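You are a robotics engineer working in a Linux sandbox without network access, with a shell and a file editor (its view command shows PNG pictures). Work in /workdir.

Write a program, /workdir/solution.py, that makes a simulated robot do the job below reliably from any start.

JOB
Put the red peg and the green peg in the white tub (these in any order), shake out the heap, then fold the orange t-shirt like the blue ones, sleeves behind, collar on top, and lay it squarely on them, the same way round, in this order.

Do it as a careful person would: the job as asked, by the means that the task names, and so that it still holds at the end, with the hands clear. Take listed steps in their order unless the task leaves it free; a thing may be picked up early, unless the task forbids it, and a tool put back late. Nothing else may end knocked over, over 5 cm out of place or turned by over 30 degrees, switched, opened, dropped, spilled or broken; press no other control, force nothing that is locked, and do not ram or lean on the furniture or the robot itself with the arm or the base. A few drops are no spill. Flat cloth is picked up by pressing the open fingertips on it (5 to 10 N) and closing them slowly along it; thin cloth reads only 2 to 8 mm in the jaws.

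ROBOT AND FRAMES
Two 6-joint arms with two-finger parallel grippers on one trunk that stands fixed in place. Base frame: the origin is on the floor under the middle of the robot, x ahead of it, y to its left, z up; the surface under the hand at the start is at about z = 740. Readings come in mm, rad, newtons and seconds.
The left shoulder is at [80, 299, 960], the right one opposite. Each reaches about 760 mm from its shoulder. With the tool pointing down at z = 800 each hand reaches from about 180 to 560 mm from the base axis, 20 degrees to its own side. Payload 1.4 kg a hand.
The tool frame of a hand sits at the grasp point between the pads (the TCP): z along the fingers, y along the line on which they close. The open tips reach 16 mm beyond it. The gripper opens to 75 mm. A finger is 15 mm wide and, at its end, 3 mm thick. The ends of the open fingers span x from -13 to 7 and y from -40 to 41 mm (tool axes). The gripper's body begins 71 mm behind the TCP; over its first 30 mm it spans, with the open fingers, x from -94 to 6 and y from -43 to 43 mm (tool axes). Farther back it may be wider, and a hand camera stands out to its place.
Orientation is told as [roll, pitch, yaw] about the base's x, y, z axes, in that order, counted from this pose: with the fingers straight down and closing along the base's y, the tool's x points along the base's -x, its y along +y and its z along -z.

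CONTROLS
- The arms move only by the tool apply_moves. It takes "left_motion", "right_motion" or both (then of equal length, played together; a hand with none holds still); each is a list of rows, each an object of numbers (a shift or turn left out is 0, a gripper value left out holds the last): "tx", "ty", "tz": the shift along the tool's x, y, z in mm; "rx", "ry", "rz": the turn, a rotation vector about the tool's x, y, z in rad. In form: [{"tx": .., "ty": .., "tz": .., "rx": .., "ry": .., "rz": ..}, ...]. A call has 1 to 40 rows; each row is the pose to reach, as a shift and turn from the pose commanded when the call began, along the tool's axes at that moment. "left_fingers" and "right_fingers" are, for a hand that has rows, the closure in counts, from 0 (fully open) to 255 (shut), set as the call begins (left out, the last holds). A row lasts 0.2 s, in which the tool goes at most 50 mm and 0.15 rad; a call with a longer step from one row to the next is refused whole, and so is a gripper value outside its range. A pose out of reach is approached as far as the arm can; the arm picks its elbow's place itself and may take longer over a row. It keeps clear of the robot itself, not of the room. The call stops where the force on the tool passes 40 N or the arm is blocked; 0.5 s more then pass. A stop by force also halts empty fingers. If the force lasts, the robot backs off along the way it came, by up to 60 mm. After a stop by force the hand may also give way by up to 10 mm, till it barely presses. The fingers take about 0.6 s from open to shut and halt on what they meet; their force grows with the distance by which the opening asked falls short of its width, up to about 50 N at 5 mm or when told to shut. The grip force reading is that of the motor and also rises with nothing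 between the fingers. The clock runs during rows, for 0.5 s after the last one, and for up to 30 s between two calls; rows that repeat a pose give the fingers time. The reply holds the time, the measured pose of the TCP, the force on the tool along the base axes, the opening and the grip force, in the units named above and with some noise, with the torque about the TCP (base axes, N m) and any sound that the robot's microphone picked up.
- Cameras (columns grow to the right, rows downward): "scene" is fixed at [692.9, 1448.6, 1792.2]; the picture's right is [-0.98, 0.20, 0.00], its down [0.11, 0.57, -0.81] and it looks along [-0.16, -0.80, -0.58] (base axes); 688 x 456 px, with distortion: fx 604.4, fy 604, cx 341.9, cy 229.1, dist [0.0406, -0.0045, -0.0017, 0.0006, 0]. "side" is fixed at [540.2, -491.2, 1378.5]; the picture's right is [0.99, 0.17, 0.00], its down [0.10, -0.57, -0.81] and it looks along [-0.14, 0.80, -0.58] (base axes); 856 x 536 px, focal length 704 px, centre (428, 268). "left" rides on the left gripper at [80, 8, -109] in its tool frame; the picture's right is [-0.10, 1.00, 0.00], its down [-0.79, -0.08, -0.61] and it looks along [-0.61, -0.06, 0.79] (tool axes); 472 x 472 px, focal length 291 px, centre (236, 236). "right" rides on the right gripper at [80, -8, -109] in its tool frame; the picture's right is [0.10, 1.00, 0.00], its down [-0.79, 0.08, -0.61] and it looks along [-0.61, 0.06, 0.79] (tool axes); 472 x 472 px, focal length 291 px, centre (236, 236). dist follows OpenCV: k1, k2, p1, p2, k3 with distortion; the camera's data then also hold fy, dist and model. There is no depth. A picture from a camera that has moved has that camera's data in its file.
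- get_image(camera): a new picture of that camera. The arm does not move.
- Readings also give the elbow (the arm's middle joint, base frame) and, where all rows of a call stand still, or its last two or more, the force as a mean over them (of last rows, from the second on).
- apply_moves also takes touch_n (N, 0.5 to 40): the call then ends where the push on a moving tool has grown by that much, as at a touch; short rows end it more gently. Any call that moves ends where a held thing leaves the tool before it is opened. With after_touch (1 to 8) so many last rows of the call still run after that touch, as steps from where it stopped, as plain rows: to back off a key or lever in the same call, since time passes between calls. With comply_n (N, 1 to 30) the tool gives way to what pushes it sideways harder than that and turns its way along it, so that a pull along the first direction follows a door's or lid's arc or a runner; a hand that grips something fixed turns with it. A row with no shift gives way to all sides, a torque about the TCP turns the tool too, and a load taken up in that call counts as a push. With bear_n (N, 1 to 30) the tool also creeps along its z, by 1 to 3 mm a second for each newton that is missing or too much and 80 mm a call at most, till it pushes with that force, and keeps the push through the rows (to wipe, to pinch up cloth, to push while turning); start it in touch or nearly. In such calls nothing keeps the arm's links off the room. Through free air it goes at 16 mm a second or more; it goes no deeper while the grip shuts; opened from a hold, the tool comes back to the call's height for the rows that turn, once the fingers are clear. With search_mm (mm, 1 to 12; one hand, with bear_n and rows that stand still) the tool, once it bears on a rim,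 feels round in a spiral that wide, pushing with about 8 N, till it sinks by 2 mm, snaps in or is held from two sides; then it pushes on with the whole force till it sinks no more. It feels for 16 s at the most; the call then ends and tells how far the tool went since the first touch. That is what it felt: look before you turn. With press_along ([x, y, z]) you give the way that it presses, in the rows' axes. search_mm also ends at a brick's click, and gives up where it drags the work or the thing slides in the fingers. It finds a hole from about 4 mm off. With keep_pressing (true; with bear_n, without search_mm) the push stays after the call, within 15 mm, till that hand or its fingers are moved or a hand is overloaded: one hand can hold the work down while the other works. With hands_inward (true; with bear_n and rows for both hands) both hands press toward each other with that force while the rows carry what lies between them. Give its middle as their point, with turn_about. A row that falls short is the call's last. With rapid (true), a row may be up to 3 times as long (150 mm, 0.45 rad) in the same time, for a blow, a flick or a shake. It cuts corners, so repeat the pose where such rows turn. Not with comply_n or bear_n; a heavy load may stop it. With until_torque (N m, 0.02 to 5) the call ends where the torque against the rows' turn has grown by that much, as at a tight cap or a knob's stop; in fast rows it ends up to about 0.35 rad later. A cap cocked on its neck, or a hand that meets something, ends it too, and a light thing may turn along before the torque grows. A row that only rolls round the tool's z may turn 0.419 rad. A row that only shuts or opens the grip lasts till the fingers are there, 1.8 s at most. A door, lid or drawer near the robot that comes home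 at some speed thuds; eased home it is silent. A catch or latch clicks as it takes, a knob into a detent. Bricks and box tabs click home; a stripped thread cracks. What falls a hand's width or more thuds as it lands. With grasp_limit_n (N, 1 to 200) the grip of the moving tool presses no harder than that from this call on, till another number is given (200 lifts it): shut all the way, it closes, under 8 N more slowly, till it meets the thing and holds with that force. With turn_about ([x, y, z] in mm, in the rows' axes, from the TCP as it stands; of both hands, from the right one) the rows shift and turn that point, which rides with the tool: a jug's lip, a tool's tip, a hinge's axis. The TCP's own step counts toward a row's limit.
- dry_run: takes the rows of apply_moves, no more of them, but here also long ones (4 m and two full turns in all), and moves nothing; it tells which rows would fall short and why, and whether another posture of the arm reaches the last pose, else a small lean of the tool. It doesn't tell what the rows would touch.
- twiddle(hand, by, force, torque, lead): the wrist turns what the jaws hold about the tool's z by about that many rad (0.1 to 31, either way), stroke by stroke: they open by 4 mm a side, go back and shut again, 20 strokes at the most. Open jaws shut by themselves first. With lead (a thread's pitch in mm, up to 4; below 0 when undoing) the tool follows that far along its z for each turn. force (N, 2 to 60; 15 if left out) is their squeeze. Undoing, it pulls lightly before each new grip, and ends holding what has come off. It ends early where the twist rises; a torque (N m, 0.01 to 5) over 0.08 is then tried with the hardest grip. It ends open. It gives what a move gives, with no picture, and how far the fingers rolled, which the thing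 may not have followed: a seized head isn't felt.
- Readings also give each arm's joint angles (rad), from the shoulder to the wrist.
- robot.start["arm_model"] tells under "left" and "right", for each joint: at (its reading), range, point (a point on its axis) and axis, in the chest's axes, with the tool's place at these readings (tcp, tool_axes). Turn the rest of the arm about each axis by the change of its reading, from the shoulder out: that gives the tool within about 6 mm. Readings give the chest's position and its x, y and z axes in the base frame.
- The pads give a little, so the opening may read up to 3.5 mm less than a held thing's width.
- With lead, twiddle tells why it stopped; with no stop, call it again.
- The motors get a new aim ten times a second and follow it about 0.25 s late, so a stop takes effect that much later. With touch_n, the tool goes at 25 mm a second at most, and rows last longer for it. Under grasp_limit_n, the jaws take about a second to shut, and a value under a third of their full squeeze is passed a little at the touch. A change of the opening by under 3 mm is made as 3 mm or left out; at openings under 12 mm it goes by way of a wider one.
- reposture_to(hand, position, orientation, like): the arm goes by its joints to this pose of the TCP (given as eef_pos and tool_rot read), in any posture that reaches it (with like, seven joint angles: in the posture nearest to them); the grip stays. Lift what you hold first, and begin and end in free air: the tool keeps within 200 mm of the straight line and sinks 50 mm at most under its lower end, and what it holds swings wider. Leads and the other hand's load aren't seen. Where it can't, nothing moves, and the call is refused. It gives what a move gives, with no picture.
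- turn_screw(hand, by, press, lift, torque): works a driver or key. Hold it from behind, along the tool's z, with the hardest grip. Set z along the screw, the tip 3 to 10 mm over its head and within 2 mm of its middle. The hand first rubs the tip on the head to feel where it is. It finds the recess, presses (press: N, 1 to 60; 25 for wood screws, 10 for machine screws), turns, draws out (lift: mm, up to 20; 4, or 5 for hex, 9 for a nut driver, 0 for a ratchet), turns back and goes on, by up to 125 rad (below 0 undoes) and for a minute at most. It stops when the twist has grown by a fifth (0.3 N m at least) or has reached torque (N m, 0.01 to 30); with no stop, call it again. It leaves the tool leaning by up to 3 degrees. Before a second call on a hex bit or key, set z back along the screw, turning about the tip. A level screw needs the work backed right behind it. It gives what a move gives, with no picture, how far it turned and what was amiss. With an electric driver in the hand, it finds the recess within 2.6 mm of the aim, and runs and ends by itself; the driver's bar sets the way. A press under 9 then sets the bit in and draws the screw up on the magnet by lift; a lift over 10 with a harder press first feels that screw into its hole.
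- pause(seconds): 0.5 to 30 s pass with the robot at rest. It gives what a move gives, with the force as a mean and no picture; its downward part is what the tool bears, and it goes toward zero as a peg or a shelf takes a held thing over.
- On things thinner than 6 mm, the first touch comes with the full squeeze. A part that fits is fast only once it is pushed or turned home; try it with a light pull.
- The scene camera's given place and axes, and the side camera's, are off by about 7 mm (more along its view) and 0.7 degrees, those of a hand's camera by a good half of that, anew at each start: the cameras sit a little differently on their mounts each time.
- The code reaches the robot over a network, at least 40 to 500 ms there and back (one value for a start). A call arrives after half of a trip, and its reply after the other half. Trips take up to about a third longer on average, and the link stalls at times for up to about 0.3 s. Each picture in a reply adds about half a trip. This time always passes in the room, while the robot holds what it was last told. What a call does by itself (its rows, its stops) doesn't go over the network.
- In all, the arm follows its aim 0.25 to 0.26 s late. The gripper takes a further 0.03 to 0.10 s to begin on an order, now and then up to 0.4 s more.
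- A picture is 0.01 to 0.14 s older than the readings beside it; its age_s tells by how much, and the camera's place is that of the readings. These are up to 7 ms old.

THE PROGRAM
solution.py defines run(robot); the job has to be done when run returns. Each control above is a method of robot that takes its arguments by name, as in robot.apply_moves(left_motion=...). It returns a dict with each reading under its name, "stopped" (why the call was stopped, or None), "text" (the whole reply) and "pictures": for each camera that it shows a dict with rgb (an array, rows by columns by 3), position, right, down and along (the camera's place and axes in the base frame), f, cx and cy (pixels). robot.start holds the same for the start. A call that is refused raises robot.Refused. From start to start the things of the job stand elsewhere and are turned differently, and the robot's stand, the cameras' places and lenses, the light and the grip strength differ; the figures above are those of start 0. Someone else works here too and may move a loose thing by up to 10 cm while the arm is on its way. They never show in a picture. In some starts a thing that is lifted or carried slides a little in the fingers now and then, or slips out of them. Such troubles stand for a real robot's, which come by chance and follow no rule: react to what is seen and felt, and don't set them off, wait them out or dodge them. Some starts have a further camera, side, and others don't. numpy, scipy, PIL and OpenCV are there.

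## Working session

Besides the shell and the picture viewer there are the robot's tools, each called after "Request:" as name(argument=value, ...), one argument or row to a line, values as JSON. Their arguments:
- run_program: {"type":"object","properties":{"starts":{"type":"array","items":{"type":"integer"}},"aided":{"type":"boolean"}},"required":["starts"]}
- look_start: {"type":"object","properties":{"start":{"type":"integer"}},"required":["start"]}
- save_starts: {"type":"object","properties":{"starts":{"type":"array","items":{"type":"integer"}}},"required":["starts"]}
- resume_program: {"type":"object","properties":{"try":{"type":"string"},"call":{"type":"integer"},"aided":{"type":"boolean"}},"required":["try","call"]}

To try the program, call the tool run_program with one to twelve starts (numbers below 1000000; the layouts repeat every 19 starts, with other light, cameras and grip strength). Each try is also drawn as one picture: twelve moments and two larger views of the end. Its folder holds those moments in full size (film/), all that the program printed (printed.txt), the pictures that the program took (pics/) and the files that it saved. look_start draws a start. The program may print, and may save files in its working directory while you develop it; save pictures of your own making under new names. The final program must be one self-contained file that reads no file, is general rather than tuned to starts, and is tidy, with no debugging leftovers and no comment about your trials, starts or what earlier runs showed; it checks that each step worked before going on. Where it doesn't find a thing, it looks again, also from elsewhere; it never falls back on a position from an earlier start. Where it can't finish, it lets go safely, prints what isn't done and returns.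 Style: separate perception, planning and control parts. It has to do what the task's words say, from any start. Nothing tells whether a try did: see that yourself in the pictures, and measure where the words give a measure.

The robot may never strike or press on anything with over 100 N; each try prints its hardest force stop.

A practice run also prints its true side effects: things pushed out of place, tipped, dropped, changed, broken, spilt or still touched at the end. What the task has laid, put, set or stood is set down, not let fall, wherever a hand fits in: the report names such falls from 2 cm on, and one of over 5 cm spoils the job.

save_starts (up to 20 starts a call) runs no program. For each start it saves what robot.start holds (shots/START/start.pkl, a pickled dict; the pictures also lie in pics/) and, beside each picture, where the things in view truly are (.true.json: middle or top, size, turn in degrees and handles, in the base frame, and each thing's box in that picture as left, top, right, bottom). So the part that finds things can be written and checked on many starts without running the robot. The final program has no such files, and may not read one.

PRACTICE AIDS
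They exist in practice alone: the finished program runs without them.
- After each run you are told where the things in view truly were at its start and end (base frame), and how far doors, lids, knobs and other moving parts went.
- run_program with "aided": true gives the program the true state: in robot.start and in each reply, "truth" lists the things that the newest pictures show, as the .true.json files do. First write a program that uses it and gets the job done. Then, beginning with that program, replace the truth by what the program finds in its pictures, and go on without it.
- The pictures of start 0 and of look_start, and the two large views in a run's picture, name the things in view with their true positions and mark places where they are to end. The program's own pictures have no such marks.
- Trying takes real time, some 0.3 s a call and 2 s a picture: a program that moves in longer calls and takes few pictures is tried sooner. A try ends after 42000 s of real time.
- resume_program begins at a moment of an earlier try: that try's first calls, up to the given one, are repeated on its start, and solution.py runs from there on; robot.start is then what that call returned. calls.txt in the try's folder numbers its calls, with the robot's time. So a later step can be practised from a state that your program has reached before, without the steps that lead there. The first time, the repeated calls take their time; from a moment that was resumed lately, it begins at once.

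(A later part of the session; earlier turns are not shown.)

```bash
cd /workdir && cat src/d_calib.py src/e_things.py
```

```text
# ---------------------------------------------------------------- perception: where the hands truly are
FULL_OPENING = 75.0
TIP = vec(1.0, 0.0, 14.5)
SEEN_TIP, SEEN_TIP_SPAN = vec(6.0, 0.0, 14.5), 78.6
CAMERA_PLACE = {"left": vec(80.8, 6.9, -109.6), "right": vec(80.9, -7.9, -109.2)}
CAMERA_AXES = {hand: Rotation.from_matrix([[-0.0976 * s, 0.9952, 0.0], [-0.7868, -0.0772 * s, -0.6124],
                                           [-0.6094, -0.0596 * s, 0.7906]]).as_matrix() for hand, s in SIDE.items()}


class ArmModel:
    """What lies between an arm's readings and its true pose: joint offsets, a shift and the camera's seat."""

    def __init__(self, hand):
        self.hand = hand
        self.offsets = np.zeros(6)
        self.shift = np.zeros(3)
        self.camera_place = CAMERA_PLACE[hand]
        self.hidden = None

    def pose(self, q):
        tcp, axes = forward(self.hand, q + self.offsets)
        return tcp + self.shift + axes @ TIP, axes

    def slopes(self, q):
        """How far the fingertips go for each joint's turn."""
        points = self.pose(q[..., None, :] + np.vstack([np.zeros(6), 1e-5 * np.eye(6)]))[0]
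        return (points[..., 1:, :] - points[..., :1, :]) * 1e5

    def joints(self, tip, axes):
        return inverse(self.hand, tip - self.shift - axes @ TIP, axes) - self.offsets

    def camera_pose(self, q):
        tcp, axes = forward(self.hand, q + self.offsets)
        return tcp + self.shift + axes @ self.camera_place, CAMERA_AXES[self.hand] @ np.swapaxes(axes, -1, -2)

    def view(self, picture, q):
        view = View(self.hand, picture)
        axes = view.axes.T @ CAMERA_AXES[self.hand]
        exact = inverse(self.hand, view.position - axes @ CAMERA_PLACE[self.hand], axes)
        view.joints = exact if np.abs(exact - q).max() < 0.2 else q
        self.correct(view)
        return view

    def correct(self, view, play=0.0):
        view.position, view.axes = self.camera_pose(view.joints + play)
        if self.hidden is not None:
            view.hidden = self.hidden

    def hidden_at(self, opening):
        """What the gripper hides at an opening: the open fingers, smeared inward."""
        hidden = self.hidden.copy()
        for share in np.linspace(0, 1 - opening / FULL_OPENING, 13)[1:] if opening < FULL_OPENING - 2 else ():
            for side, half in ((1, np.s_[:, :236]), (-1, np.s_[:, 236:])):
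                shear = np.array([[1, 0.25 * side * share, 26 * side * share], [0, 1, -8 * share]])
                hidden[half] |= cv2.warpAffine(self.hidden[half].astype(np.uint8), shear, hidden[half].shape[::-1]) > 0
        return hidden

    def find_fingers(self, views):
        """The open fingers are what stays dark in all pictures; their tips tell where the camera sits."""
        light = np.percentile([view.rgb.max(-1) for view in views], 75, axis=0)
        level = (np.median(light[170:260, 200:270]) + np.percentile(light[230:300, 90:380], 12)) / 2
        dark = grow(shrink(light < level, 1), 1)
        dark[:165] = False
        dark[345:] = True
        dark = np.maximum.accumulate(blobs(dark)[0], axis=0)
        self.hidden = grow(dark, 3)
        tips = []
        for column in (110, 270):
            finger = pixels_of(dark[:, column:column + 90])
            top = finger[:, 1].min()
            tips.append((finger[finger[:, 1] <= top + 2, 0].mean() + column, top))
        rays = views[0].local_rays(tips) @ CAMERA_AXES[self.hand]
        rays /= rays[:, 2:]
        place = SEEN_TIP - rays.mean(0) * SEEN_TIP_SPAN / (rays[1, 1] - rays[0, 1])
        if np.linalg.norm(place - CAMERA_PLACE[self.hand]) < 22:
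            self.camera_place = place


class Grid:
    """A level raster seen from above: rows run toward the robot, columns to its right."""

    def __init__(self, x_range, y_range, step, z):
        self.step, self.corner = step, vec(x_range[1], y_range[1])
        x, y = np.meshgrid(np.arange(x_range[1], x_range[0], -step), np.arange(y_range[1], y_range[0], -step),
                           indexing="ij")
        self.points = np.stack([x, y, np.full(x.shape, z)], -1).astype(np.float32)
        self.shape = x.shape

    def to_table(self, pixels):
        return self.corner - np.asarray(pixels, float)[..., ::-1] * self.step

    def to_pixels(self, places):
        return ((self.corner - np.asarray(places, float)[..., :2]) / self.step)[..., ::-1]

    def fill(self, polygon):
        mask = np.zeros(self.shape, np.uint8)
        return cv2.fillPoly(mask, [np.round(self.to_pixels(polygon) * 16).astype(np.int32)], 1, shift=4) > 0

    def read(self, image, places):
        pixels = self.to_pixels(places)
        return ndimage.map_coordinates(np.asarray(image, np.float32), [pixels[..., 1], pixels[..., 0]],
                                       order=1, mode="nearest")


def outline_of(mask):
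    contours = cv2.findContours(mask.astype(np.uint8), cv2.RETR_EXTERNAL, cv2.CHAIN_APPROX_NONE)[0]
    return max(contours, key=cv2.contourArea)[:, 0].astype(float)


def whole_things(view, mask, z, areas):
    """Convex outlines, on the level z, of the parts of a mask that show whole and have an area in the range."""
    rim = grow(view.hidden, 2)
    rim[:2] = rim[-2:] = rim[:, :2] = rim[:, -2:] = True
    found = []
    for part in blobs(shrink(grow(mask, 2), 2) & ~view.hidden, 15):
        hull = cv2.convexHull(view.on_level(outline_of(part), z)[:, :2].astype(np.float32))[:, 0]
        x, y = hull.mean(0)
        if not (part & rim).any() and areas[0] < cv2.contourArea(hull) < areas[1] and 170 < x < 760 and abs(y) < 620:
            found.append(hull)
    return found


class Calibration:
    """Fits both arm models so that all hand pictures agree, first on the things, then on the table's grain."""

    OFFSET_SPREAD = vec(0.004, 0.003, 0.003, 0.06, 0.06, 0.06)
    PLAY_SPREAD = vec(0.003, 0.0015, 0.0015, 0.003, 0.003, 0.003)
    TIP_SPREAD = 6.0
    PATCH = 20

    def __init__(self, models, views):
        self.models, self.views = models, views
        self.play = np.zeros((len(views), 6))
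        self.grid = Grid((150, 820), (-560, 450), 2.0, TABLE_Z)

    def run(self):
        """Returns the share of grain patches that agree in the end."""
        for hand, model in self.models.items():
            model.find_fingers([view for view in self.views if view.camera == hand])
        self.place_views()
        things = []
        for _ in range(2):
            things = self.thing_pairs()
            self.adjust(things)
        agree = 0.0
        for reach in (14, 7, 4):
            grain = self.grain_pairs(reach)
            errors = self.adjust(things + grain)[len(things):]
            agree = float(np.mean(errors < 2.0)) if grain else 0.0
        return agree

    def place_views(self):
        for view, play in zip(self.views, self.play):
            self.models[view.camera].correct(view, play)

    def ray(self, index, point):
        return self.views[index].axes @ (point - self.views[index].position)

    def thing_pairs(self):
        seen = {}
        for index, view in enumerate(self.views):
            colours = view.colours()
            heap = grow(shrink((colours.orange | colours.yellow) & (colours.light > 50), 2), 2)
            kinds = ((colours.red, 10, (500, 4000), 3), (colours.green, 10, (500, 4000), 3),
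                     (heap, 35, (15e3, 9e4), 12), (colours.blue, 32, (3e4, 9e4), 8))
            for kind, (mask, height, areas, spread) in enumerate(kinds):
                for hull in whole_things(view, mask, TABLE_Z + height, areas)[:1]:
                    point = vec(*cv2.minAreaRect(hull)[0], TABLE_Z + height)
                    seen.setdefault((kind, point[2], spread), []).append((index, self.ray(index, point)))
        return [(a, b, ray_a, ray_b, z, np.eye(2) / (spread * np.sqrt(len(sights))))
                for (_, z, spread), sights in seen.items() for a, ray_a in sights for b, ray_b in sights if a < b]

    def grain(self, view):
        colours, points = view.colours(), self.grid.points
        bare = shrink(grow(colours.wood, 1) & ~view.hidden & (colours.light < 250), 5)
        away = points - view.position
        sharp = (away ** 2).sum(-1) / np.abs(away[..., 2]) < 4.0 * view.focal[0]
        weight = ((view.sample(bare, points) > 0.99) & sharp).astype(np.float32)

        def smooth(image, along, across):
            spread = {"ksize": (0, 0), "sigmaX": along, "sigmaY": across}
            return cv2.GaussianBlur(image * weight, **spread) / (cv2.GaussianBlur(weight, **spread) + 1e-4)

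        shade = view.sample(np.log(view.rgb.mean(-1) + 5), points)
        detail = smooth(shade, 1.5, 1.0) - smooth(shade, 7, 7)
        return np.clip(detail - 0.8 * smooth(detail, 10, 0.3), -0.025, 0.025) * weight, weight > 0

    def grain_pairs(self, reach):
        grains = [self.grain(view) for view in self.views]
        half, wide = self.PATCH, self.PATCH + reach
        pairs = []
        for row in range(wide, self.grid.shape[0] - wide, 28):
            for col in range(wide, self.grid.shape[1] - wide, 28):
                patch = np.s_[row - half:row + half + 1, col - half:col + half + 1]
                window = np.s_[row - wide:row + wide + 1, col - wide:col + wide + 1]
                seeing = [i for i, (_, valid) in enumerate(grains) if valid[patch].mean() > 0.8]
                for a, b in itertools.combinations(seeing, 2):
                    peak = self.peak(cv2.matchTemplate(grains[b][0][window], grains[a][0][patch], cv2.TM_CCORR_NORMED))
                    if peak:
                        point = self.grid.points[row, col]
                        match = point - self.grid.step * vec(*(peak[0] - reach), 0)
                        pairs.append((a, b, self.ray(a, point), self.ray(b, match), TABLE_Z, peak[1]))
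        return pairs

    @staticmethod
    def peak(scores):
        """The place of a clear best score, and a weight matrix from how sharp it is."""
        _, best, _, (j, i) = cv2.minMaxLoc(scores)
        if best < 0.55 or min(i, j) == 0 or max(i, j) == len(scores) - 1:
            return None
        s = scores[i - 1:i + 2, j - 1:j + 2].astype(float)
        mixed = (s[0, 2] + s[2, 0] - s[0, 0] - s[2, 2]) / 4
        curve = np.array([[2 * best - s[0, 1] - s[2, 1], mixed], [mixed, 2 * best - s[1, 0] - s[1, 2]]])
        if np.linalg.det(curve) < 1e-7:
            return None
        place = vec(i, j) + np.linalg.solve(curve, vec(s[2, 1] - s[0, 1], s[1, 2] - s[1, 0]) / 2)
        return place, np.linalg.cholesky(curve / (1.02 - best)).T

    def adjust(self, pairs):
        """Robust least squares over the models and each picture's joint play; returns each pair's error."""
        if not pairs:
            return np.zeros(0)
        first, second, rays_a, rays_b, levels, weights = (np.array(column) for column in zip(*pairs))
        size = 18 + self.play.size
        for _ in range(8):
            poses = [self.nudged_poses(index) for index in range(len(self.views))]
            places, frames = np.array([p for p, _ in poses]), np.array([a for _, a in poses])
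            a, height_a = self.landing(places[first], frames[first], rays_a, levels)
            b, height_b = self.landing(places[second], frames[second], rays_b, levels)
            height = height_a[:, :1] + height_b[:, :1]
            # Misses are scaled by the cameras' height, or shrinking the whole scene would lessen them.
            by_a = (a - b[:, :1]) * (height / (height_a + height_b[:, :1]))[..., None] @ weights.transpose(0, 2, 1)
            by_b = (a[:, :1] - b) * (height / (height_a[:, :1] + height_b))[..., None] @ weights.transpose(0, 2, 1)
            miss = by_a[:, 0]
            errors = np.linalg.norm(miss, axis=1)
            scaled = errors / max(2 * np.percentile(errors, 35), 1.0)
            trust = 1 / np.sqrt(1 + scaled ** 2) / (1 + (scaled / 4) ** 2)
            slopes = np.zeros((len(pairs), size, 2))
            each = np.arange(len(pairs))[:, None]
            start = np.array([9 * HANDS.index(view.camera) for view in self.views])
            for index, nudged in ((first, by_a), (second, by_b)):
                slope = (nudged[:, 1:] - nudged[:, :1]) * 1e5 * trust[:, None, None]
                slopes[each, start[index, None] + np.arange(9)] += slope
                slopes[each, 18 + 6 * index[:, None] + np.arange(6)] += slope[:, :6]
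            prior_slopes, prior_miss = self.priors(size)
            slopes = np.vstack([slopes.transpose(0, 2, 1).reshape(-1, size), prior_slopes])
            miss = np.r_[(miss * trust[:, None]).ravel(), prior_miss]
            step = -np.linalg.solve(slopes.T @ slopes, slopes.T @ miss)
            for model, change in zip(self.models.values(), step[:18].reshape(2, 9)):
                model.offsets, model.shift = model.offsets + change[:6], model.shift + change[6:]
            self.play += step[18:].reshape(-1, 6)
        self.place_views()
        return errors

    def nudged_poses(self, index):
        view = self.views[index]
        nudges = np.vstack([np.zeros(9), 1e-5 * np.eye(9)])
        places, frames = self.models[view.camera].camera_pose(view.joints + self.play[index] + nudges[:, :6])
        return places + nudges[:, 6:], frames

    @staticmethod
    def landing(places, frames, rays, levels):
        ways = np.einsum("mi,mnij->mnj", rays, frames)
        heights = places[..., 2] - levels[:, None]
        return places[..., :2] - ways[..., :2] * (heights / ways[..., 2])[..., None], heights

    def priors(self, size):
        slopes, miss = np.zeros((size, size)), np.zeros(size)
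        for at, (hand, model) in zip((0, 9), self.models.items()):
            slopes[at:at + 6, at:at + 6] = np.diag(1 / self.OFFSET_SPREAD)
            miss[at:at + 6] = model.offsets / self.OFFSET_SPREAD
            working = vec(420, 230 * SIDE[hand], 850)
            q = inverse(hand, working, TOOL_DOWN) + model.offsets
            tcp = forward(hand, q)[0]
            lever = (forward(hand, q + 1e-5 * np.eye(6))[0] - tcp).T * 1e5
            slopes[at + 6:at + 9, at:at + 9] = np.c_[lever, np.eye(3)] / self.TIP_SPREAD
            miss[at + 6:at + 9] = (tcp + model.shift - working) / self.TIP_SPREAD
        slopes[18:, 18:] = np.diag(np.tile(1 / self.PLAY_SPREAD, len(self.views)))
        miss[18:] = (self.play / self.PLAY_SPREAD).ravel()
        return slopes, miss


# ---------------------------------------------------------------- perception: pegs and tub
TUB_RADIUS, TUB_HEIGHT, TUB_FLOOR = 60.0, 45.0, 4.0


def find_peg(views, colour):
    """The middle and heading of a peg, from the picture that shows it nearest."""
    found = []
    for view in views:
        for hull in whole_things(view, getattr(view.colours(), colour), TABLE_Z + 9, (600, 4500)):
            m = cv2.moments(hull)
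            heading = np.arctan2(2 * m["mu11"], m["mu20"] - m["mu02"]) / 2
            frame = flat_turn(heading)
            low, high = (hull @ frame).min(0), (hull @ frame).max(0)
            if 55 < high[0] - low[0] < 115 and high[1] - low[1] < 52:
                middle = frame @ (low + high) / 2
                found.append((np.linalg.norm(view.position - vec(*middle, TABLE_Z)), Spot(middle, heading)))
    return min(found, key=lambda entry: entry[0])[1] if found else None


def find_tub(views):
    """The plain white disc that has table around it, from the picture that shows it best."""
    grid = Grid((200, 780), (-100, 680), 2.0, TABLE_Z + TUB_HEIGHT)
    radius = np.hypot(*np.mgrid[-38:39, -38:39]) * grid.step
    inside, ring = radius < TUB_RADIUS, (radius > TUB_RADIUS) & (radius < TUB_RADIUS + 14)

    def share(mask, kernel):
        return cv2.filter2D(mask, -1, (kernel / kernel.sum()).astype(np.float32), borderType=cv2.BORDER_CONSTANT)

    best, found = 0.0, None
    for view in views:
        colours, free = view.colours(), ~view.hidden
        pegs = grow(colours.red | colours.green, 3)
        pale = colours.grey & (colours.light > 70) & ~pegs
        tint = np.clip(colours.rg, -0.3, 0.06) * ~pegs
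        patterned = (np.abs(tint - blur(tint, 3) / (blur(~pegs, 3) + 1e-6)) > 0.03) & ~pegs
        layers = (free, pale, pegs, colours.wood & ~pale, patterned)
        seen, *inner, wood, pattern = (view.sample(mask & free, grid.points) for mask in layers)
        shown = share(seen, inside)
        white, pegged, pattern = (share(mask, inside) / (shown + 0.02) for mask in (*inner, pattern))
        framed = share(wood, ring) / (share(seen, ring) + 0.02)
        likely = (shown > 0.85) & (white > 0.45) & (white + pegged > 0.75) & (pattern < 0.11) & (framed > 0.6)
        score = (2 * (white + pegged) + framed) * likely
        if score.max() > best:
            _, best, _, pixel = cv2.minMaxLoc(score)
            found = Spot(grid.to_table(pixel), 0.0)
    return found
```

```bash
cd /workdir && cat src/f_cloth.py src/g_shirt.py
```

```text
# ---------------------------------------------------------------- perception: outlines of garments
PILE_Z = TABLE_Z + 42


class Frame:
    """Axes on the table: u across a garment, v from its collar toward its other end."""

    def __init__(self, origin, angle):
        self.origin, self.angle, self.axes = origin, angle, flat_turn(angle)

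    def place(self, uv):
        return self.origin + np.asarray(uv, float) @ self.axes.T

    def local(self, places):
        return (places - self.origin) @ self.axes


class Cloth:
    """A garment from above. A place counts as covered where no picture shows anything else there."""

    def __init__(self, views, blue=False, z=TABLE_Z + 5):
        self.grid = grid = Grid((120, 900), (-640, 500), 2.0, z)
        shown, bare, printed = np.zeros((3, *grid.shape), bool)
        for view in views:
            colours = view.colours()
            fabric = colours.blue if blue else colours.orange | colours.yellow
            layers = np.dstack([fabric, ~fabric & (colours.light > 25), colours.yellow]) & ~view.hidden[..., None]
            layers = view.sample(layers, grid.points) > 0.5
            shown, bare, printed = shown | layers[..., 0], bare | layers[..., 1], printed | layers[..., 2]
        parts = blobs(shrink(grow(shrink(shown & ~bare, 1), 3), 2), 1000)
        if not parts:
            raise Trouble("the blue pile is not in view" if blue else "the orange t-shirt is not in view")
        self.outline = grid.to_table(outline_of(parts[0]))
        self.mask = grid.fill(self.outline)
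        self.soft = blur(self.mask, 2)
        self.area = self.mask.sum() * grid.step ** 2
        self.places = grid.to_table(pixels_of(self.mask))
        self.middle = self.places.mean(0)
        self.outline_seen = float(grid.read(grow(bare, 3), self.outline).mean())
        printed &= self.mask
        self.print_place = grid.to_table(pixels_of(printed).mean(0)) if printed.sum() > 60 else None

    def covers(self, places):
        return self.grid.read(self.mask, places) > 0.5

    def tip_at(self, place):
        """A place on the outline, with the heading in which the cloth sticks out there."""
        return Spot(place, heading_of(place - self.places[np.linalg.norm(self.places - place, axis=1) < 45].mean(0)))

    def farthest_from(self, place):
        return self.tip_at(self.outline[np.linalg.norm(self.outline - place, axis=1).argmax()])

    def corners(self):
        """The outline's corners, each with the share of its surroundings that is cloth; the sharpest first."""
        shares = self.grid.read((blur(self.mask, 5) + blur(self.mask, 12)) / 2, self.outline)
        found = []
        while shares.min() < 0.43:
            place = self.outline[shares.argmin()]
            found.append((self.tip_at(place), float(shares.min())))
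            shares[np.linalg.norm(self.outline - place, axis=1) < 50] = 1
        return found

    def near_side(self):
        """The straight line that fits the side toward the robot: a place on it and the heading into the cloth."""
        headings = np.radians(np.arange(-30.0, 31.0, 2.0))
        ways = np.stack([np.cos(headings), np.sin(headings)])
        levels = np.percentile(self.places[::7] @ ways, 2.5, axis=0) - 5
        best = (self.middle @ ways - levels).argmin()
        return Spot(ways[:, best] * levels[best], headings[best])


class Box(Frame):
    """The rectangle along the sides of a folded garment, with its origin in the middle."""

    def __init__(self, cloth, collar_heading):
        angles = collar_heading + np.pi / 2 + np.radians(np.arange(-30.0, 30.1, 0.5))
        turned = cloth.outline @ flat_turn(angles)
        low, high = np.percentile(turned, [8, 92], axis=1)
        inside = np.minimum(np.abs(turned - low[:, None]), np.abs(turned - high[:, None])).min(-1)
        best = np.minimum(inside, 12).mean(1).argmin()
        low[best, 1] = np.percentile(turned[best, :, 1], 1.5)
        super().__init__(flat_turn(angles[best]) @ (low[best] + high[best]) / 2, angles[best])
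        self.middle, self.size = self.origin, high[best] - low[best]
        self.collar_heading = self.angle - np.pi / 2
        self.overhang = float((np.abs(self.local(cloth.outline)) - self.size / 2).max())
        self.filled = cloth.area / self.size.prod()


def find_pile(views):
    """The pile's top. Its collar end is the one that the neckline and the sloping shoulders leave emptier."""
    try:
        cloth = Cloth(views, blue=True, z=PILE_Z - 6)
    except Trouble:
        return None
    _, (width, length), degrees = cv2.minAreaRect(cloth.outline.astype(np.float32))
    box = Box(cloth, np.radians(degrees + 90 * (length > width)))
    if cloth.outline_seen < 0.85 or box.size.min() < 140 or box.size.max() > 290:
        return None
    v = box.local(cloth.places)[:, 1]
    return box if (v < v.min() + 16).sum() < (v > v.max() - 16).sum() else Box(cloth, box.collar_heading + np.pi)


# ---------------------------------------------------------------- perception: how the shirt lies
# The pattern of the flat shirt: u runs across it from its middle, v from the collar to the hem.
HALF_PATTERN = np.array([(0, 12), (54, 0), (68, 12), (139, 45), (243, 122), (192, 195), (155, 182), (152, 425)], float)
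PATTERN = np.vstack([HALF_PATTERN, HALF_PATTERN[:0:-1] * (-1, 1)])
SHOULDER, CUFF, HEM = HALF_PATTERN[[3, 4, 7]]
PATTERN_MIDDLE, PRINT_PLACE = vec(0, 205), vec(0, 177)
PATTERN_GRID = Grid((-400, 400), (-200, 600), 2.0, 0.0)
PATTERN_MASK = PATTERN_GRID.fill(PATTERN)
PATTERN_DEPTH = 2 * (ndimage.distance_transform_edt(PATTERN_MASK) - ndimage.distance_transform_edt(~PATTERN_MASK))
PATTERN_POINTS = PATTERN_GRID.to_table(pixels_of(PATTERN_MASK[::5, ::5]) * 5)
PATTERN_RIM = PATTERN_GRID.to_table(outline_of(PATTERN_MASK))


class Layout(Frame):
    """The pattern on the table, folded once: what would lie before the crease is turned over it."""

    def __init__(self, origin, angle, crease, misfit):
        super().__init__(origin, angle)
        self.crease, self.misfit = crease, misfit

    def beyond(self, place):
        return (place - self.crease.middle) @ toward(self.crease.heading)

    def part_at(self, place):
        """The point of the pattern's rim that lies at a place on the outline, and whether it lies there alone."""
        layers = self.local(np.array([place, place - 2 * self.beyond(place) * toward(self.crease.heading)]))
        depths = PATTERN_GRID.read(PATTERN_DEPTH, layers)
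        uv = layers[depths.argmax()]
        alone = depths.max() < 45 and (depths.min() < -25 or self.beyond(place) < 40)
        return PATTERN_RIM[np.linalg.norm(PATTERN_RIM - uv, axis=1).argmin()], alone

    def front_up(self, cloth):
        """Whether the front of the part that is not turned over looks up."""
        return (cloth.print_place is not None) == (self.beyond(self.place(PRINT_PLACE)) > 0)


def align(cloth, frame, folded_side=0):
    """The frame in which the flat pattern follows the outline best, leaving out a side that is folded in."""
    outline = cloth.outline[::3]
    outline = outline[folded_side * frame.local(outline)[:, 0] < 65]

    def misses(change):
        return PATTERN_GRID.read(PATTERN_DEPTH, moved(change).local(outline))

    def moved(change):
        angle = frame.angle + change[2] / 200
        return Frame(frame.place(PATTERN_MIDDLE) + change[:2] - flat_turn(angle) @ PATTERN_MIDDLE, angle)

    change = np.zeros(3)
    for scale in np.linspace(25, 5, 20):
        miss = misses(change)
        trust = 1 / np.sqrt(1 + (miss / scale) ** 2)
        slopes = np.stack([misses(change + step) - misses(change - step) for step in 2 * np.eye(3)], 1) / 4
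        change -= np.linalg.lstsq(slopes * trust[:, None], miss * trust, rcond=None)[0]
    return moved(change)


def lies_flat(cloth, frame):
    """Whether the whole body shows, with both sleeves beside it and nothing else."""
    rim = np.vstack([np.linspace(a, b, 12) for a, b in itertools.pairwise(
        [(0, 36), (115, 62), (128, 190), (128, HEM[1] - 35), (0, HEM[1] - 28)])])
    u, v = frame.local(cloth.places).T
    cell = cloth.grid.step ** 2
    for side in (1, -1):
        sleeve = ((side * u > HEM[0] + 8) & (v < 240)).sum() * cell
        if sleeve < 2500 or cloth.covers(frame.place(rim * (side, 1))).mean() < 0.93:
            return False
    return ((v < -15) | (v > HEM[1] + 15) | ((np.abs(u) > HEM[0] + 15) & (v > 260))).sum() * cell < 2000


class FoldedShapes:
    """The outlines that one fold gives the pattern, as coarse rasters along (s) and across (t) the crease."""

    STEP, SLEEVE_WEIGHT, SURPLUS_WEIGHT = 10.0, 0.3, 2.0
    S, T = np.arange(-300.0, 301.0, STEP), np.arange(STEP / 2, 540.0, STEP)
    ANGLES, DEPTHS = np.radians(np.arange(0.0, 360.0, 6.0)), np.arange(0.0, 271.0, STEP)
    SHIFTS = np.arange(-70.0, 71.0, STEP)

    def __init__(self):
        sleeves = np.abs(PATTERN_GRID.points[..., 0]) > HEM[0]
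        images = blur(PATTERN_MASK, 2), blur((PATTERN_DEPTH > 8) * np.where(sleeves, self.SLEEVE_WEIGHT, 1), 2)
        across = np.arange(-self.T[-1] - self.DEPTHS[-1], self.T[-1] + 1, self.STEP)
        raster = np.stack(np.meshgrid(across, self.S, indexing="ij"), -1)
        rows = [np.searchsorted(across, side * self.T - self.DEPTHS[:, None] - 1) for side in (1, -1)]
        kernels, totals = [], []
        for angle in self.ANGLES:
            uv = PATTERN_MIDDLE + raster @ flat_turn(angle).T
            covers, weights = (np.maximum(*PATTERN_GRID.read(image, uv)[rows, :]) for image in images)
            kernels.append(weights + self.SURPLUS_WEIGHT * covers)
            totals.append(weights.sum((1, 2)))
        self.totals = np.ravel(totals)
        self.kernels = np.reshape(kernels, (len(self.totals), -1))
        prints = (PRINT_PLACE - PATTERN_MIDDLE) @ flat_turn(self.ANGLES)
        self.print_t = np.abs(prints[:, :1] + self.DEPTHS).ravel()
        self.print_s = np.repeat(prints[:, 1], len(self.DEPTHS))

    def fit(self, cloth):
        """The layout that explains the cloth best; its misfit is the share of the area that stays unexplained."""
        crease = cloth.near_side()
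        axes = flat_turn(crease.heading)
        start = crease.middle + axes[:, 1] * ((cloth.middle - crease.middle) @ axes[:, 1])
        shift, t, s = np.meshgrid(self.SHIFTS, self.T, self.S, indexing="ij")
        seen = cloth.grid.read(cloth.soft, start + np.stack([t, s + shift], -1) @ axes.T).reshape(len(shift), -1)
        misfit = (self.totals[:, None] - self.kernels @ seen.T) * self.STEP ** 2 / cloth.area + self.SURPLUS_WEIGHT
        if cloth.print_place is not None:
            t, s = (cloth.print_place - start) @ axes
            off = np.hypot(self.print_t[:, None] - t, self.print_s[:, None] + self.SHIFTS - s)
            misfit += np.clip(off - 25, 0, 80) / 300
        i, j, k = np.unravel_index(misfit.argmin(), (len(self.ANGLES), len(self.DEPTHS), len(self.SHIFTS)))
        angle = crease.heading - self.ANGLES[i]
        middle = start + axes @ (self.DEPTHS[j], self.SHIFTS[k])
        return Layout(middle - flat_turn(angle) @ PATTERN_MIDDLE, angle, crease, float(misfit.min()))
```

```bash
cd /workdir && cat src/m_paths.py src/n_moves.py
```

```text
# ---------------------------------------------------------------- planning: postures and paths
KEEP_OUT = np.array([[[-100, -442, 780], [217, 442, 920]], [[-100, -45, 858], [45, 45, 2000]],
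                     [[880, -2000, 0], [2000, 2000, 2500]], [[550, -2000, 1480], [2000, 2000, 2500]]], float)
HAND_CORNERS = np.array([[x, side * y, z] for x, y, z in ((-94, 43, -71), (-15, 62, -55), (108, 25, -98))
                         for side in (-1, 1)], float)
ARM_GAP, THING_HEIGHT = 8.0, 45.0
LEANS = np.radians(np.arange(-60.0, 106.0, 7.5))
ROW_TIME, ROW_SHIFT, ROW_TURN, RAPID_LOAD = 0.2, 49.0, 0.147, 2.75
QUICK, STEADY, GENTLE = 450.0, 250.0, 110.0


class Trouble(Exception):
    """A step could not be planned or did not go as planned."""


class Goal:
    """A place for the fingertips. The jaws close along the heading jaw, within slack; the fingers point by tilt
    toward that heading, within sway. With an offset (tool axes), the place is meant for that point of the hand."""

    def __init__(self, point, jaw, slack=0.0, tilt=0.0, sway=0.0, offset=(0, 0, 0)):
        self.point, self.offset = vec(*point), vec(*offset)
        self.jaw, self.slack, self.tilt, self.sway = jaw, slack, tilt, sway


def room_gap(hand, q):
    """The least distance from the arm to the trunk, the wall and the shelf."""
    centres, radii = hull_spheres(hand, q)
    centres = centres[..., 4:, None, :]
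    outside = np.maximum(np.maximum(KEEP_OUT[:, 0] - centres, centres - KEEP_OUT[:, 1]), 0)
    return (np.linalg.norm(outside, axis=-1).min(-1) - radii[4:]).min(-1)


def floor_gap(model, q, things=()):
    """The least height of the gripper's body and camera over the table, or over things (middle, radius) on it."""
    tip, axes = model.pose(q)
    corners = tip[..., None, :] + (HAND_CORNERS - TIP) @ np.swapaxes(axes, -1, -2)
    heights = corners[..., 2] - TABLE_Z
    for middle, radius in things:
        heights = heights - THING_HEIGHT * (np.linalg.norm(corners[..., :2] - middle, axis=-1) < radius)
    return heights.min(-1)


def natural_jaw(hand, point):
    return heading_of(vec(*point[:2]) - BASE[hand][:2]) + np.pi / 2


def spread_over(limit, step):
    return np.linspace(-limit, limit, 2 * int(np.ceil(limit / step)) + 1)


def postures(model, goal, flip, things):
    """Postures that reach a goal, with costs that favour upright ones with room around them."""
    choices = np.meshgrid(spread_over(goal.slack, 0.2), LEANS, spread_over(goal.sway, 0.25))
    slack, lean, sway = (values.ravel() for values in choices)
    axes = attitude(goal.jaw + flip + slack, lean, goal.tilt * np.cos(flip) + sway)
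    q = model.joints(goal.point - axes @ goal.offset, axes)
    room = joint_room(q)
    cost = 2 * slack ** 2 + 0.6 * lean ** 2 + 1.5 * sway ** 2 + 8 * np.maximum(0.12 - room, 0) ** 2
    q, cost = q[room > 0.025], cost[room > 0.025]
    gap = np.minimum(room_gap(model.hand, q), room_gap(model.hand, q + model.offsets))
    gap = np.minimum(gap, floor_gap(model, q, things) - 6)
    cost += (np.maximum(16 - gap, 0) / 25) ** 2
    return q[gap > 3], cost[gap > 3]


def true_gap(models, left, right):
    """The gap between the arms, as they read and as they truly stand."""
    return np.minimum(arm_gap(left, right), arm_gap(left + models["left"].offsets, right + models["right"].offsets))


def best_pair(models, choices, before):
    """The cheapest pair of postures in which, and on the way to which, the arms stay clear of each other."""
    kept = {}
    for hand, (q, cost) in choices.items():
        cost = cost if before is None else cost + 0.25 * ((q - before[hand])[:, 3:] ** 2).sum(1)
        order = np.argsort(cost)[:130]
        kept[hand] = q[order], cost[order]
    (left, left_cost), (right, right_cost) = kept["left"], kept["right"]
    total = left_cost[:, None] + right_cost
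    for some in np.split(np.argsort(total, axis=None), [12, 200, 1000, 3000, 6000])[:5]:
        i, j = np.divmod(some, max(len(right), 1))
        clear = np.flatnonzero(arm_gap(left[i], right[j]) > ARM_GAP)[:150]
        for share in (1.0,) if before is None else (1.0, 0.67, 0.33):
            pair = [q if before is None else before[hand] + share * (q - before[hand])
                    for hand, q in zip(HANDS, (left[i[clear]], right[j[clear]]))]
            in_room = np.minimum(room_gap("left", pair[0]), room_gap("right", pair[1])) > -2
            clear = clear[in_room & (true_gap(models, *pair) > ARM_GAP * (1 if share == 1 else 0.4))]
        if len(clear):
            return {"left": left[i[clear[0]]], "right": right[j[clear[0]]]}, total.flat[some[clear[0]]]
    return None, np.inf


def plan(models, start, goals, holding=False, things=()):
    """Postures for each hand's goals, and their cost. Either jaw may lead, unless the hands are holding."""
    flips = {hand: (0.0, np.pi) for hand in goals}
    for hand in goals if holding else ():
        flips[hand] = (np.pi * (models[hand].pose(start[hand])[1][:2, 1] @ toward(goals[hand][0].jaw) < 0),)
    known = functools.cache(lambda hand, index, flip: postures(models[hand], goals[hand][index], flip, things))
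    count = min(len(own) for own in goals.values())
    best, least = None, np.inf
    for choice in itertools.product(*flips.values()):
        pairs, total = [start if holding else None], 0.0
        while len(pairs) <= count and total < least:
            choices = {hand: (start[hand][None], np.zeros(1)) for hand in HANDS}
            choices.update({hand: known(hand, len(pairs) - 1, flip) for hand, flip in zip(flips, choice)})
            pair, cost = best_pair(models, choices, pairs[-1])
            pairs, total = pairs + [pair], total + cost / count
        if total < least:
            best, least = {hand: np.array([pair[hand] for pair in pairs[1:]]) for hand in goals}, total
    return best, least


def part_of(steps, start, stop=None):
    return {hand: q[start:stop] for hand, q in steps.items()}


def row_load(hand, q):
    """The longest step between rows, as a share of what a plain row may take."""
    tcp, axes = forward(hand, q)
    turns = rotvec_of(np.swapaxes(axes[:-1], -1, -2) @ axes[1:])
    return max(np.linalg.norm(np.diff(tcp, axis=0), axis=1).max() / ROW_SHIFT,
               np.linalg.norm(turns, axis=1).max() / ROW_TURN)


class Path:
    """Joint angles of both arms, row by row, and the rows in which a hand presses down."""

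    def __init__(self, models, start):
        self.models = models
        self.rows = {hand: np.array([start[hand]]) for hand in HANDS}
        self.presses = {hand: {} for hand in HANDS}

    def through(self, steps, speed, straight=True, ease=True):
        """Goes on through the postures; with straight, the fingertips keep to the lines between them."""
        count = max(len(q) for q in steps.values())
        keys = {hand: np.vstack([rows[-1], steps.get(hand, [rows[-1]] * count)]) for hand, rows in self.rows.items()}
        tips = {hand: self.models[hand].pose(q)[0] for hand, q in keys.items()}
        legs = np.max([np.maximum(np.linalg.norm(np.diff(tips[hand], axis=0), axis=1),
                                  speed / 1.8 * np.abs(np.diff(keys[hand], axis=0)).max(1)) for hand in HANDS], 0)
        marks = np.r_[0, np.cumsum(legs + 1e-3)]
        for number in itertools.count(int(np.ceil(marks[-1] / speed / ROW_TIME))):
            time = np.linspace(0, 1, number + 1)
            way = marks[-1] * (time - ease * 0.1 * np.sin(2 * np.pi * time))
            rows = {hand: blend(way, marks, keys[hand]) for hand in HANDS}
            if straight:
                rows = self.straightened(rows, {hand: blend(way, marks, tips[hand]) for hand in steps})
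            if number > 80 or all(row_load(hand, q) < RAPID_LOAD for hand, q in rows.items()):
                self.rows = {hand: np.vstack([self.rows[hand], q[1:]]) for hand, q in rows.items()}
                return self

    def straightened(self, rows, tips):
        """Rows with the fingertips at the given points, save for giving way to the trunk and to each other."""
        for _ in range(3):
            rows = {**rows, **{hand: self.bent(hand, rows[hand], points) for hand, points in tips.items()}}
            crowding = np.maximum(2 - true_gap(self.models, rows["left"], rows["right"]), 0)
            nearness = {hand: np.maximum(1 - room_gap(hand, rows[hand]), 0) for hand in tips}
            if not crowding.any() and not np.any(list(nearness.values())):
                break
            wrists = {hand: links(hand, q)[0][3] for hand, q in rows.items()}
            for hand in tips:
                apart = (wrists[hand] - wrists[OTHER[hand]]) * (1, 1, 0)
                tips[hand] += 0.6 * crowding[:, None] * apart / np.linalg.norm(apart, axis=1, keepdims=True)
                tips[hand][:, 0] += nearness[hand]
        return rows

    def bent(self, hand, q, tips):
        """The postures, changed a little so that the fingertips are at the given points."""
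        ease = vec(1, 1, 1, 0.3, 0.3, 0)
        low, high = np.minimum(JOINT_LOW + 0.02, q.min(0)), np.maximum(JOINT_HIGH - 0.02, q.max(0))
        for _ in range(5):
            slopes = self.models[hand].slopes(q) * ease[:, None]
            miss = tips - self.models[hand].pose(q)[0]
            pull = np.linalg.solve(np.swapaxes(slopes, 1, 2) @ slopes + 300 * np.eye(3), miss[..., None])
            q = np.clip(q + ease * (slopes @ pull)[..., 0], low, high)
        return q

    def wait(self, number):
        self.rows = {hand: np.vstack([rows] + [rows[-1]] * number) for hand, rows in self.rows.items()}
        return self

    def press(self, hands, newtons, number):
        """Stays in place and presses. The push grows a little, as still rows would wait for the fingers."""
        for hand in hands:
            self.presses[hand].update({len(self.rows[hand]) + i: newtons + 0.1 * (i + 1) for i in range(number)})
        return self.wait(number)

    def crowding(self, way):
        """How much nearer than wanted a way (stops, hands, joints) comes to the room, the table or the other arm."""
        rows = np.vstack([np.linspace(a, b, 16) for a, b in itertools.pairwise(way)])
        gaps = [(true_gap(self.models, rows[:, 0], rows[:, 1]), 12)]
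        for index, (hand, model) in enumerate(self.models.items()):
            q = rows[:, index]
            gaps += [(room_gap(hand, q), 10), (np.minimum(model.pose(q)[0][:, 2] - TABLE_Z, floor_gap(model, q)), 60)]
        return sum(max(min(wanted, gap[0] - 2, gap[-1] - 2) - gap.min(), 0) for gap, wanted in gaps)

    @staticmethod
    def ways(here, there):
        """The direct way, one arm after the other, and then ever wider detours."""
        moving = np.abs(there - here).max(1, keepdims=True) > 1e-6
        yield np.array([here, there])
        yield np.array([here, [here[0], there[1]], there])
        yield np.array([here, [there[0], here[1]], there])
        chance = np.random.default_rng(0)
        for width in np.linspace(0.3, 1.5, 150):
            stops = here + np.sort(chance.random((2, 2, 1)), axis=0) * (there - here)
            detour = chance.normal((-0.1, -0.1, -0.15, 0, 0, 0), (0.15, 0.15, 0.2, 0.2, 0.25, 0.3), (2, 6))
            stops = np.where(moving, np.clip(stops + width * detour, JOINT_LOW + 0.03, JOINT_HIGH - 0.03), stops)
            yield np.array([here, *stops, there])

    def travel(self, steps, speed=QUICK):
        """Goes to the first of the postures through free air, by the first way that is clear."""
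        here = np.array([self.rows[hand][-1] for hand in HANDS])
        there = np.array([steps[hand][0] if hand in steps else self.rows[hand][-1] for hand in HANDS])
        best, least = None, 10.0
        for way in self.ways(here, there):
            crowding = self.crowding(way)
            if crowding < least:
                best, least = way, crowding
            if least == 0:
                break
        if best is None:
            raise Trouble("no clear way for the arms")
        return self.through({hand: best[1:, HANDS.index(hand)] for hand in steps}, speed, straight=False)


# ---------------------------------------------------------------- planning: where to take the shirt and how to move it
PINCH_OPENING, PINCH_INSET = 44.0, 12.0
LAY_START_X, LAY_END_X, SHAKE_X, TRAIL_X = 725.0, 298.0, 470.0, 400.0
SHAKE_HEIGHT, SHAKE_STROKE = 510.0, 95.0
Grip = collections.namedtuple("Grip", "tip part")


def over(place, height):
    return vec(*place, TABLE_Z + height)


def pinch_goal(tip, inset, slack=np.pi / 2, height=0.0):
    return Goal(over(tip.middle - inset * toward(tip.heading), height + 1), tip.heading, slack)


def held_place(tip, inset):
    """The place of the cloth from which it hangs after a pinch: where the inner finger comes down."""
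    return tip.middle - (inset + 0.4 * PINCH_OPENING) * toward(tip.heading)


def cross(a, b):
    return a[..., 0] * b[..., 1] - a[..., 1] * b[..., 0]


def is_sideways(a, b):
    return a[0] * b[0] > 100 ** 2 and abs(a[1] - b[1]) > 150


def opening_value(a, b):
    """How well the shirt hangs open between two points of its pattern."""
    along = (PATTERN_POINTS - a) @ unit(b - a)
    below = (cross(unit(b - a), PATTERN_POINTS - a) > 0).mean()
    beside = ((along < -20) | (along > np.linalg.norm(b - a) + 20)).mean()
    return max(below, 1 - below) - 0.6 * beside + 0.3 * is_sideways(a, b)


def grip_choices(cloth, layout):
    """A corner for each hand by which to hold the shirt up, the most promising choices first."""
    ranked = []
    for (a, share_a), (b, share_b) in itertools.permutations(cloth.corners()[:8], 2):
        apart, blunt = a.middle - b.middle, share_a + share_b
        if np.linalg.norm(apart) < 130 or unit(apart)[1] < -0.4:
            continue
        if layout.misfit < 0.25:
            (part_a, alone_a), (part_b, alone_b) = layout.part_at(a.middle), layout.part_at(b.middle)
            value = opening_value(part_a, part_b) + 0.25 * (int(alone_a) + int(alone_b)) - 0.8 * blunt
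            keeps_face = cross(part_b - part_a, PATTERN_MIDDLE - part_a) > 0
            value += 0.2 * (layout.front_up(cloth) != keeps_face) + (a.middle[0] + b.middle[0]) / 8000
        else:
            part_a = part_b = None
            far = max(layout.beyond(a.middle), layout.beyond(b.middle))
            value = (np.linalg.norm(apart) + 1.5 * far) / 500 - 2 * blunt
        ranked.append((value + 0.05 * unit(apart)[1], {"left": Grip(a, part_a), "right": Grip(b, part_b)}))
    return [grips for _, grips in sorted(ranked, key=lambda entry: -entry[0])]


class Spread:
    """The shirt is held up between both hands, shaken, and drawn onto the table toward the robot."""

    def __init__(self, grips, lane):
        self.tips = {hand: grip.tip for hand, grip in grips.items()}
        left, right = (grips[hand].part for hand in HANDS)
        self.span, self.centre, self.leads = 490.0, lane, dict.fromkeys(HANDS, 0.0)
        if left is not None:
            self.span = np.linalg.norm(left - right)
            self.centre -= (PATTERN_MIDDLE - (left + right) / 2) @ unit(left - right)
        if left is not None and is_sideways(left, right):
            self.leads = {"left": np.clip(0.7 * (abs(left[0]) - abs(right[0])), 0, 56),
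                          "right": np.clip(0.7 * (abs(right[0]) - abs(left[0])), 0, 56)}
            self.span = abs(left[1] - right[1]) + TUNE["span"]
        swing = wrap(np.pi / 2 - heading_of(self.tips["left"].middle - self.tips["right"].middle))
        self.jaws = {hand: np.pi * round((tip.heading + swing) / np.pi) for hand, tip in self.tips.items()}

    def goal(self, hand, x, height, sway):
        return Goal(over((x, self.centre + SIDE[hand] * self.span / 2), height), self.jaws[hand], 1.6, sway=sway)

    def lifting(self, hand):
        """Half way up, the top and the bottom of the shake."""
        tip = self.tips[hand]
        top, low = (self.goal(hand, SHAKE_X, SHAKE_HEIGHT + self.leads[hand] - dip, 0.75) for dip in (0, SHAKE_STROKE))
        place = 0.6 * tip.middle + 0.4 * top.point[:2]
        return [Goal(over(place, 220), 0.6 * tip.heading + 0.4 * top.jaw, 1.6, sway=0.5), top, low]

    def laying(self, hand):
        lead = self.leads[hand]
        return [self.goal(hand, LAY_START_X, 410 + lead, 1.5), self.goal(hand, 540, 220 + lead, 0.5),
                self.goal(hand, 395 - 0.4 * lead, 80 + 0.7 * lead, 0.25), self.goal(hand, LAY_END_X - lead, 20, 0.5)]


def trail_goals(hand, tip, lane):
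    """One hand lifts the shirt, shakes it, and draws it out along the table toward its own side."""
    side = SIDE[hand]
    points = [over(0.6 * tip.middle + 0.4 * vec(TRAIL_X, lane), 280), over((TRAIL_X + 20, lane), 590),
              over((TRAIL_X + 20, lane), 590 - SHAKE_STROKE), over((TRAIL_X, lane - 190 * side), 500),
              over((TRAIL_X, lane + 215 * side), 110)]
    return [Goal(point, natural_jaw(hand, point), 0.6) for point in points]


def fold_goals(tip, inset, line, landing, draw=0.0):
    """Takes a corner over a fold line (a place on it, and the heading toward the corner).

    With draw, the corner is first lifted where it is, which pulls the cloth and its fold line that far after it."""
    outward, held = toward(line.heading), held_place(tip, inset)
    jaw = tip.heading + wrap(line.heading - tip.heading)
    reach = (held - line.middle) @ outward
    foot = held - (reach - draw) * outward
    goals = [pinch_goal(tip, inset)]
    goals[0].jaw = jaw
    if draw:
        goals.append(Goal(goals[0].point + 130 * UP - 8 * vec(*outward, 0), jaw, 1.6, sway=0.25))
    goals.append(Goal(over(foot, 0.85 * reach + 6), jaw, 1.4, 0.15, 0.5))
    return goals + [Goal(over(foot - (reach - landing / 2) * outward, landing), jaw, 1.4, 0.35, 0.5)]


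def carry_goals(packet, tip, pile):
    """The folded shirt, held by its fold, is lifted, turned, and laid on the pile with its collar leading."""
    length, ahead = packet.size[1], toward(pile.collar_heading)
    jaw = tip.heading + wrap(pile.collar_heading - tip.heading)
    end = pile.origin - (length / 2 - TUNE["end"]) * ahead
    top = PILE_Z - TABLE_Z
    start = tip.middle - 0.5 * length * toward(tip.heading)
    return [Goal(over(start, length + 20), tip.heading, 0.6, sway=0.5),
            Goal(over((start + pile.origin) / 2, top + length + 45), (tip.heading + jaw) / 2, 0.6, sway=0.5),
            Goal(over(end + (length + 25) * ahead, top + length + 30), jaw, sway=1.25),
            Goal(over(end + 0.55 * length * ahead, top + 0.55 * length + 14), jaw, tilt=0.25, sway=0.5),
            Goal(over(end + 0.2 * length * ahead, top + 0.2 * length + 30), jaw, tilt=0.5, sway=0.5),
            Goal(over(end, top + 20), jaw, tilt=TUNE["tilt"], sway=0.75)]
```

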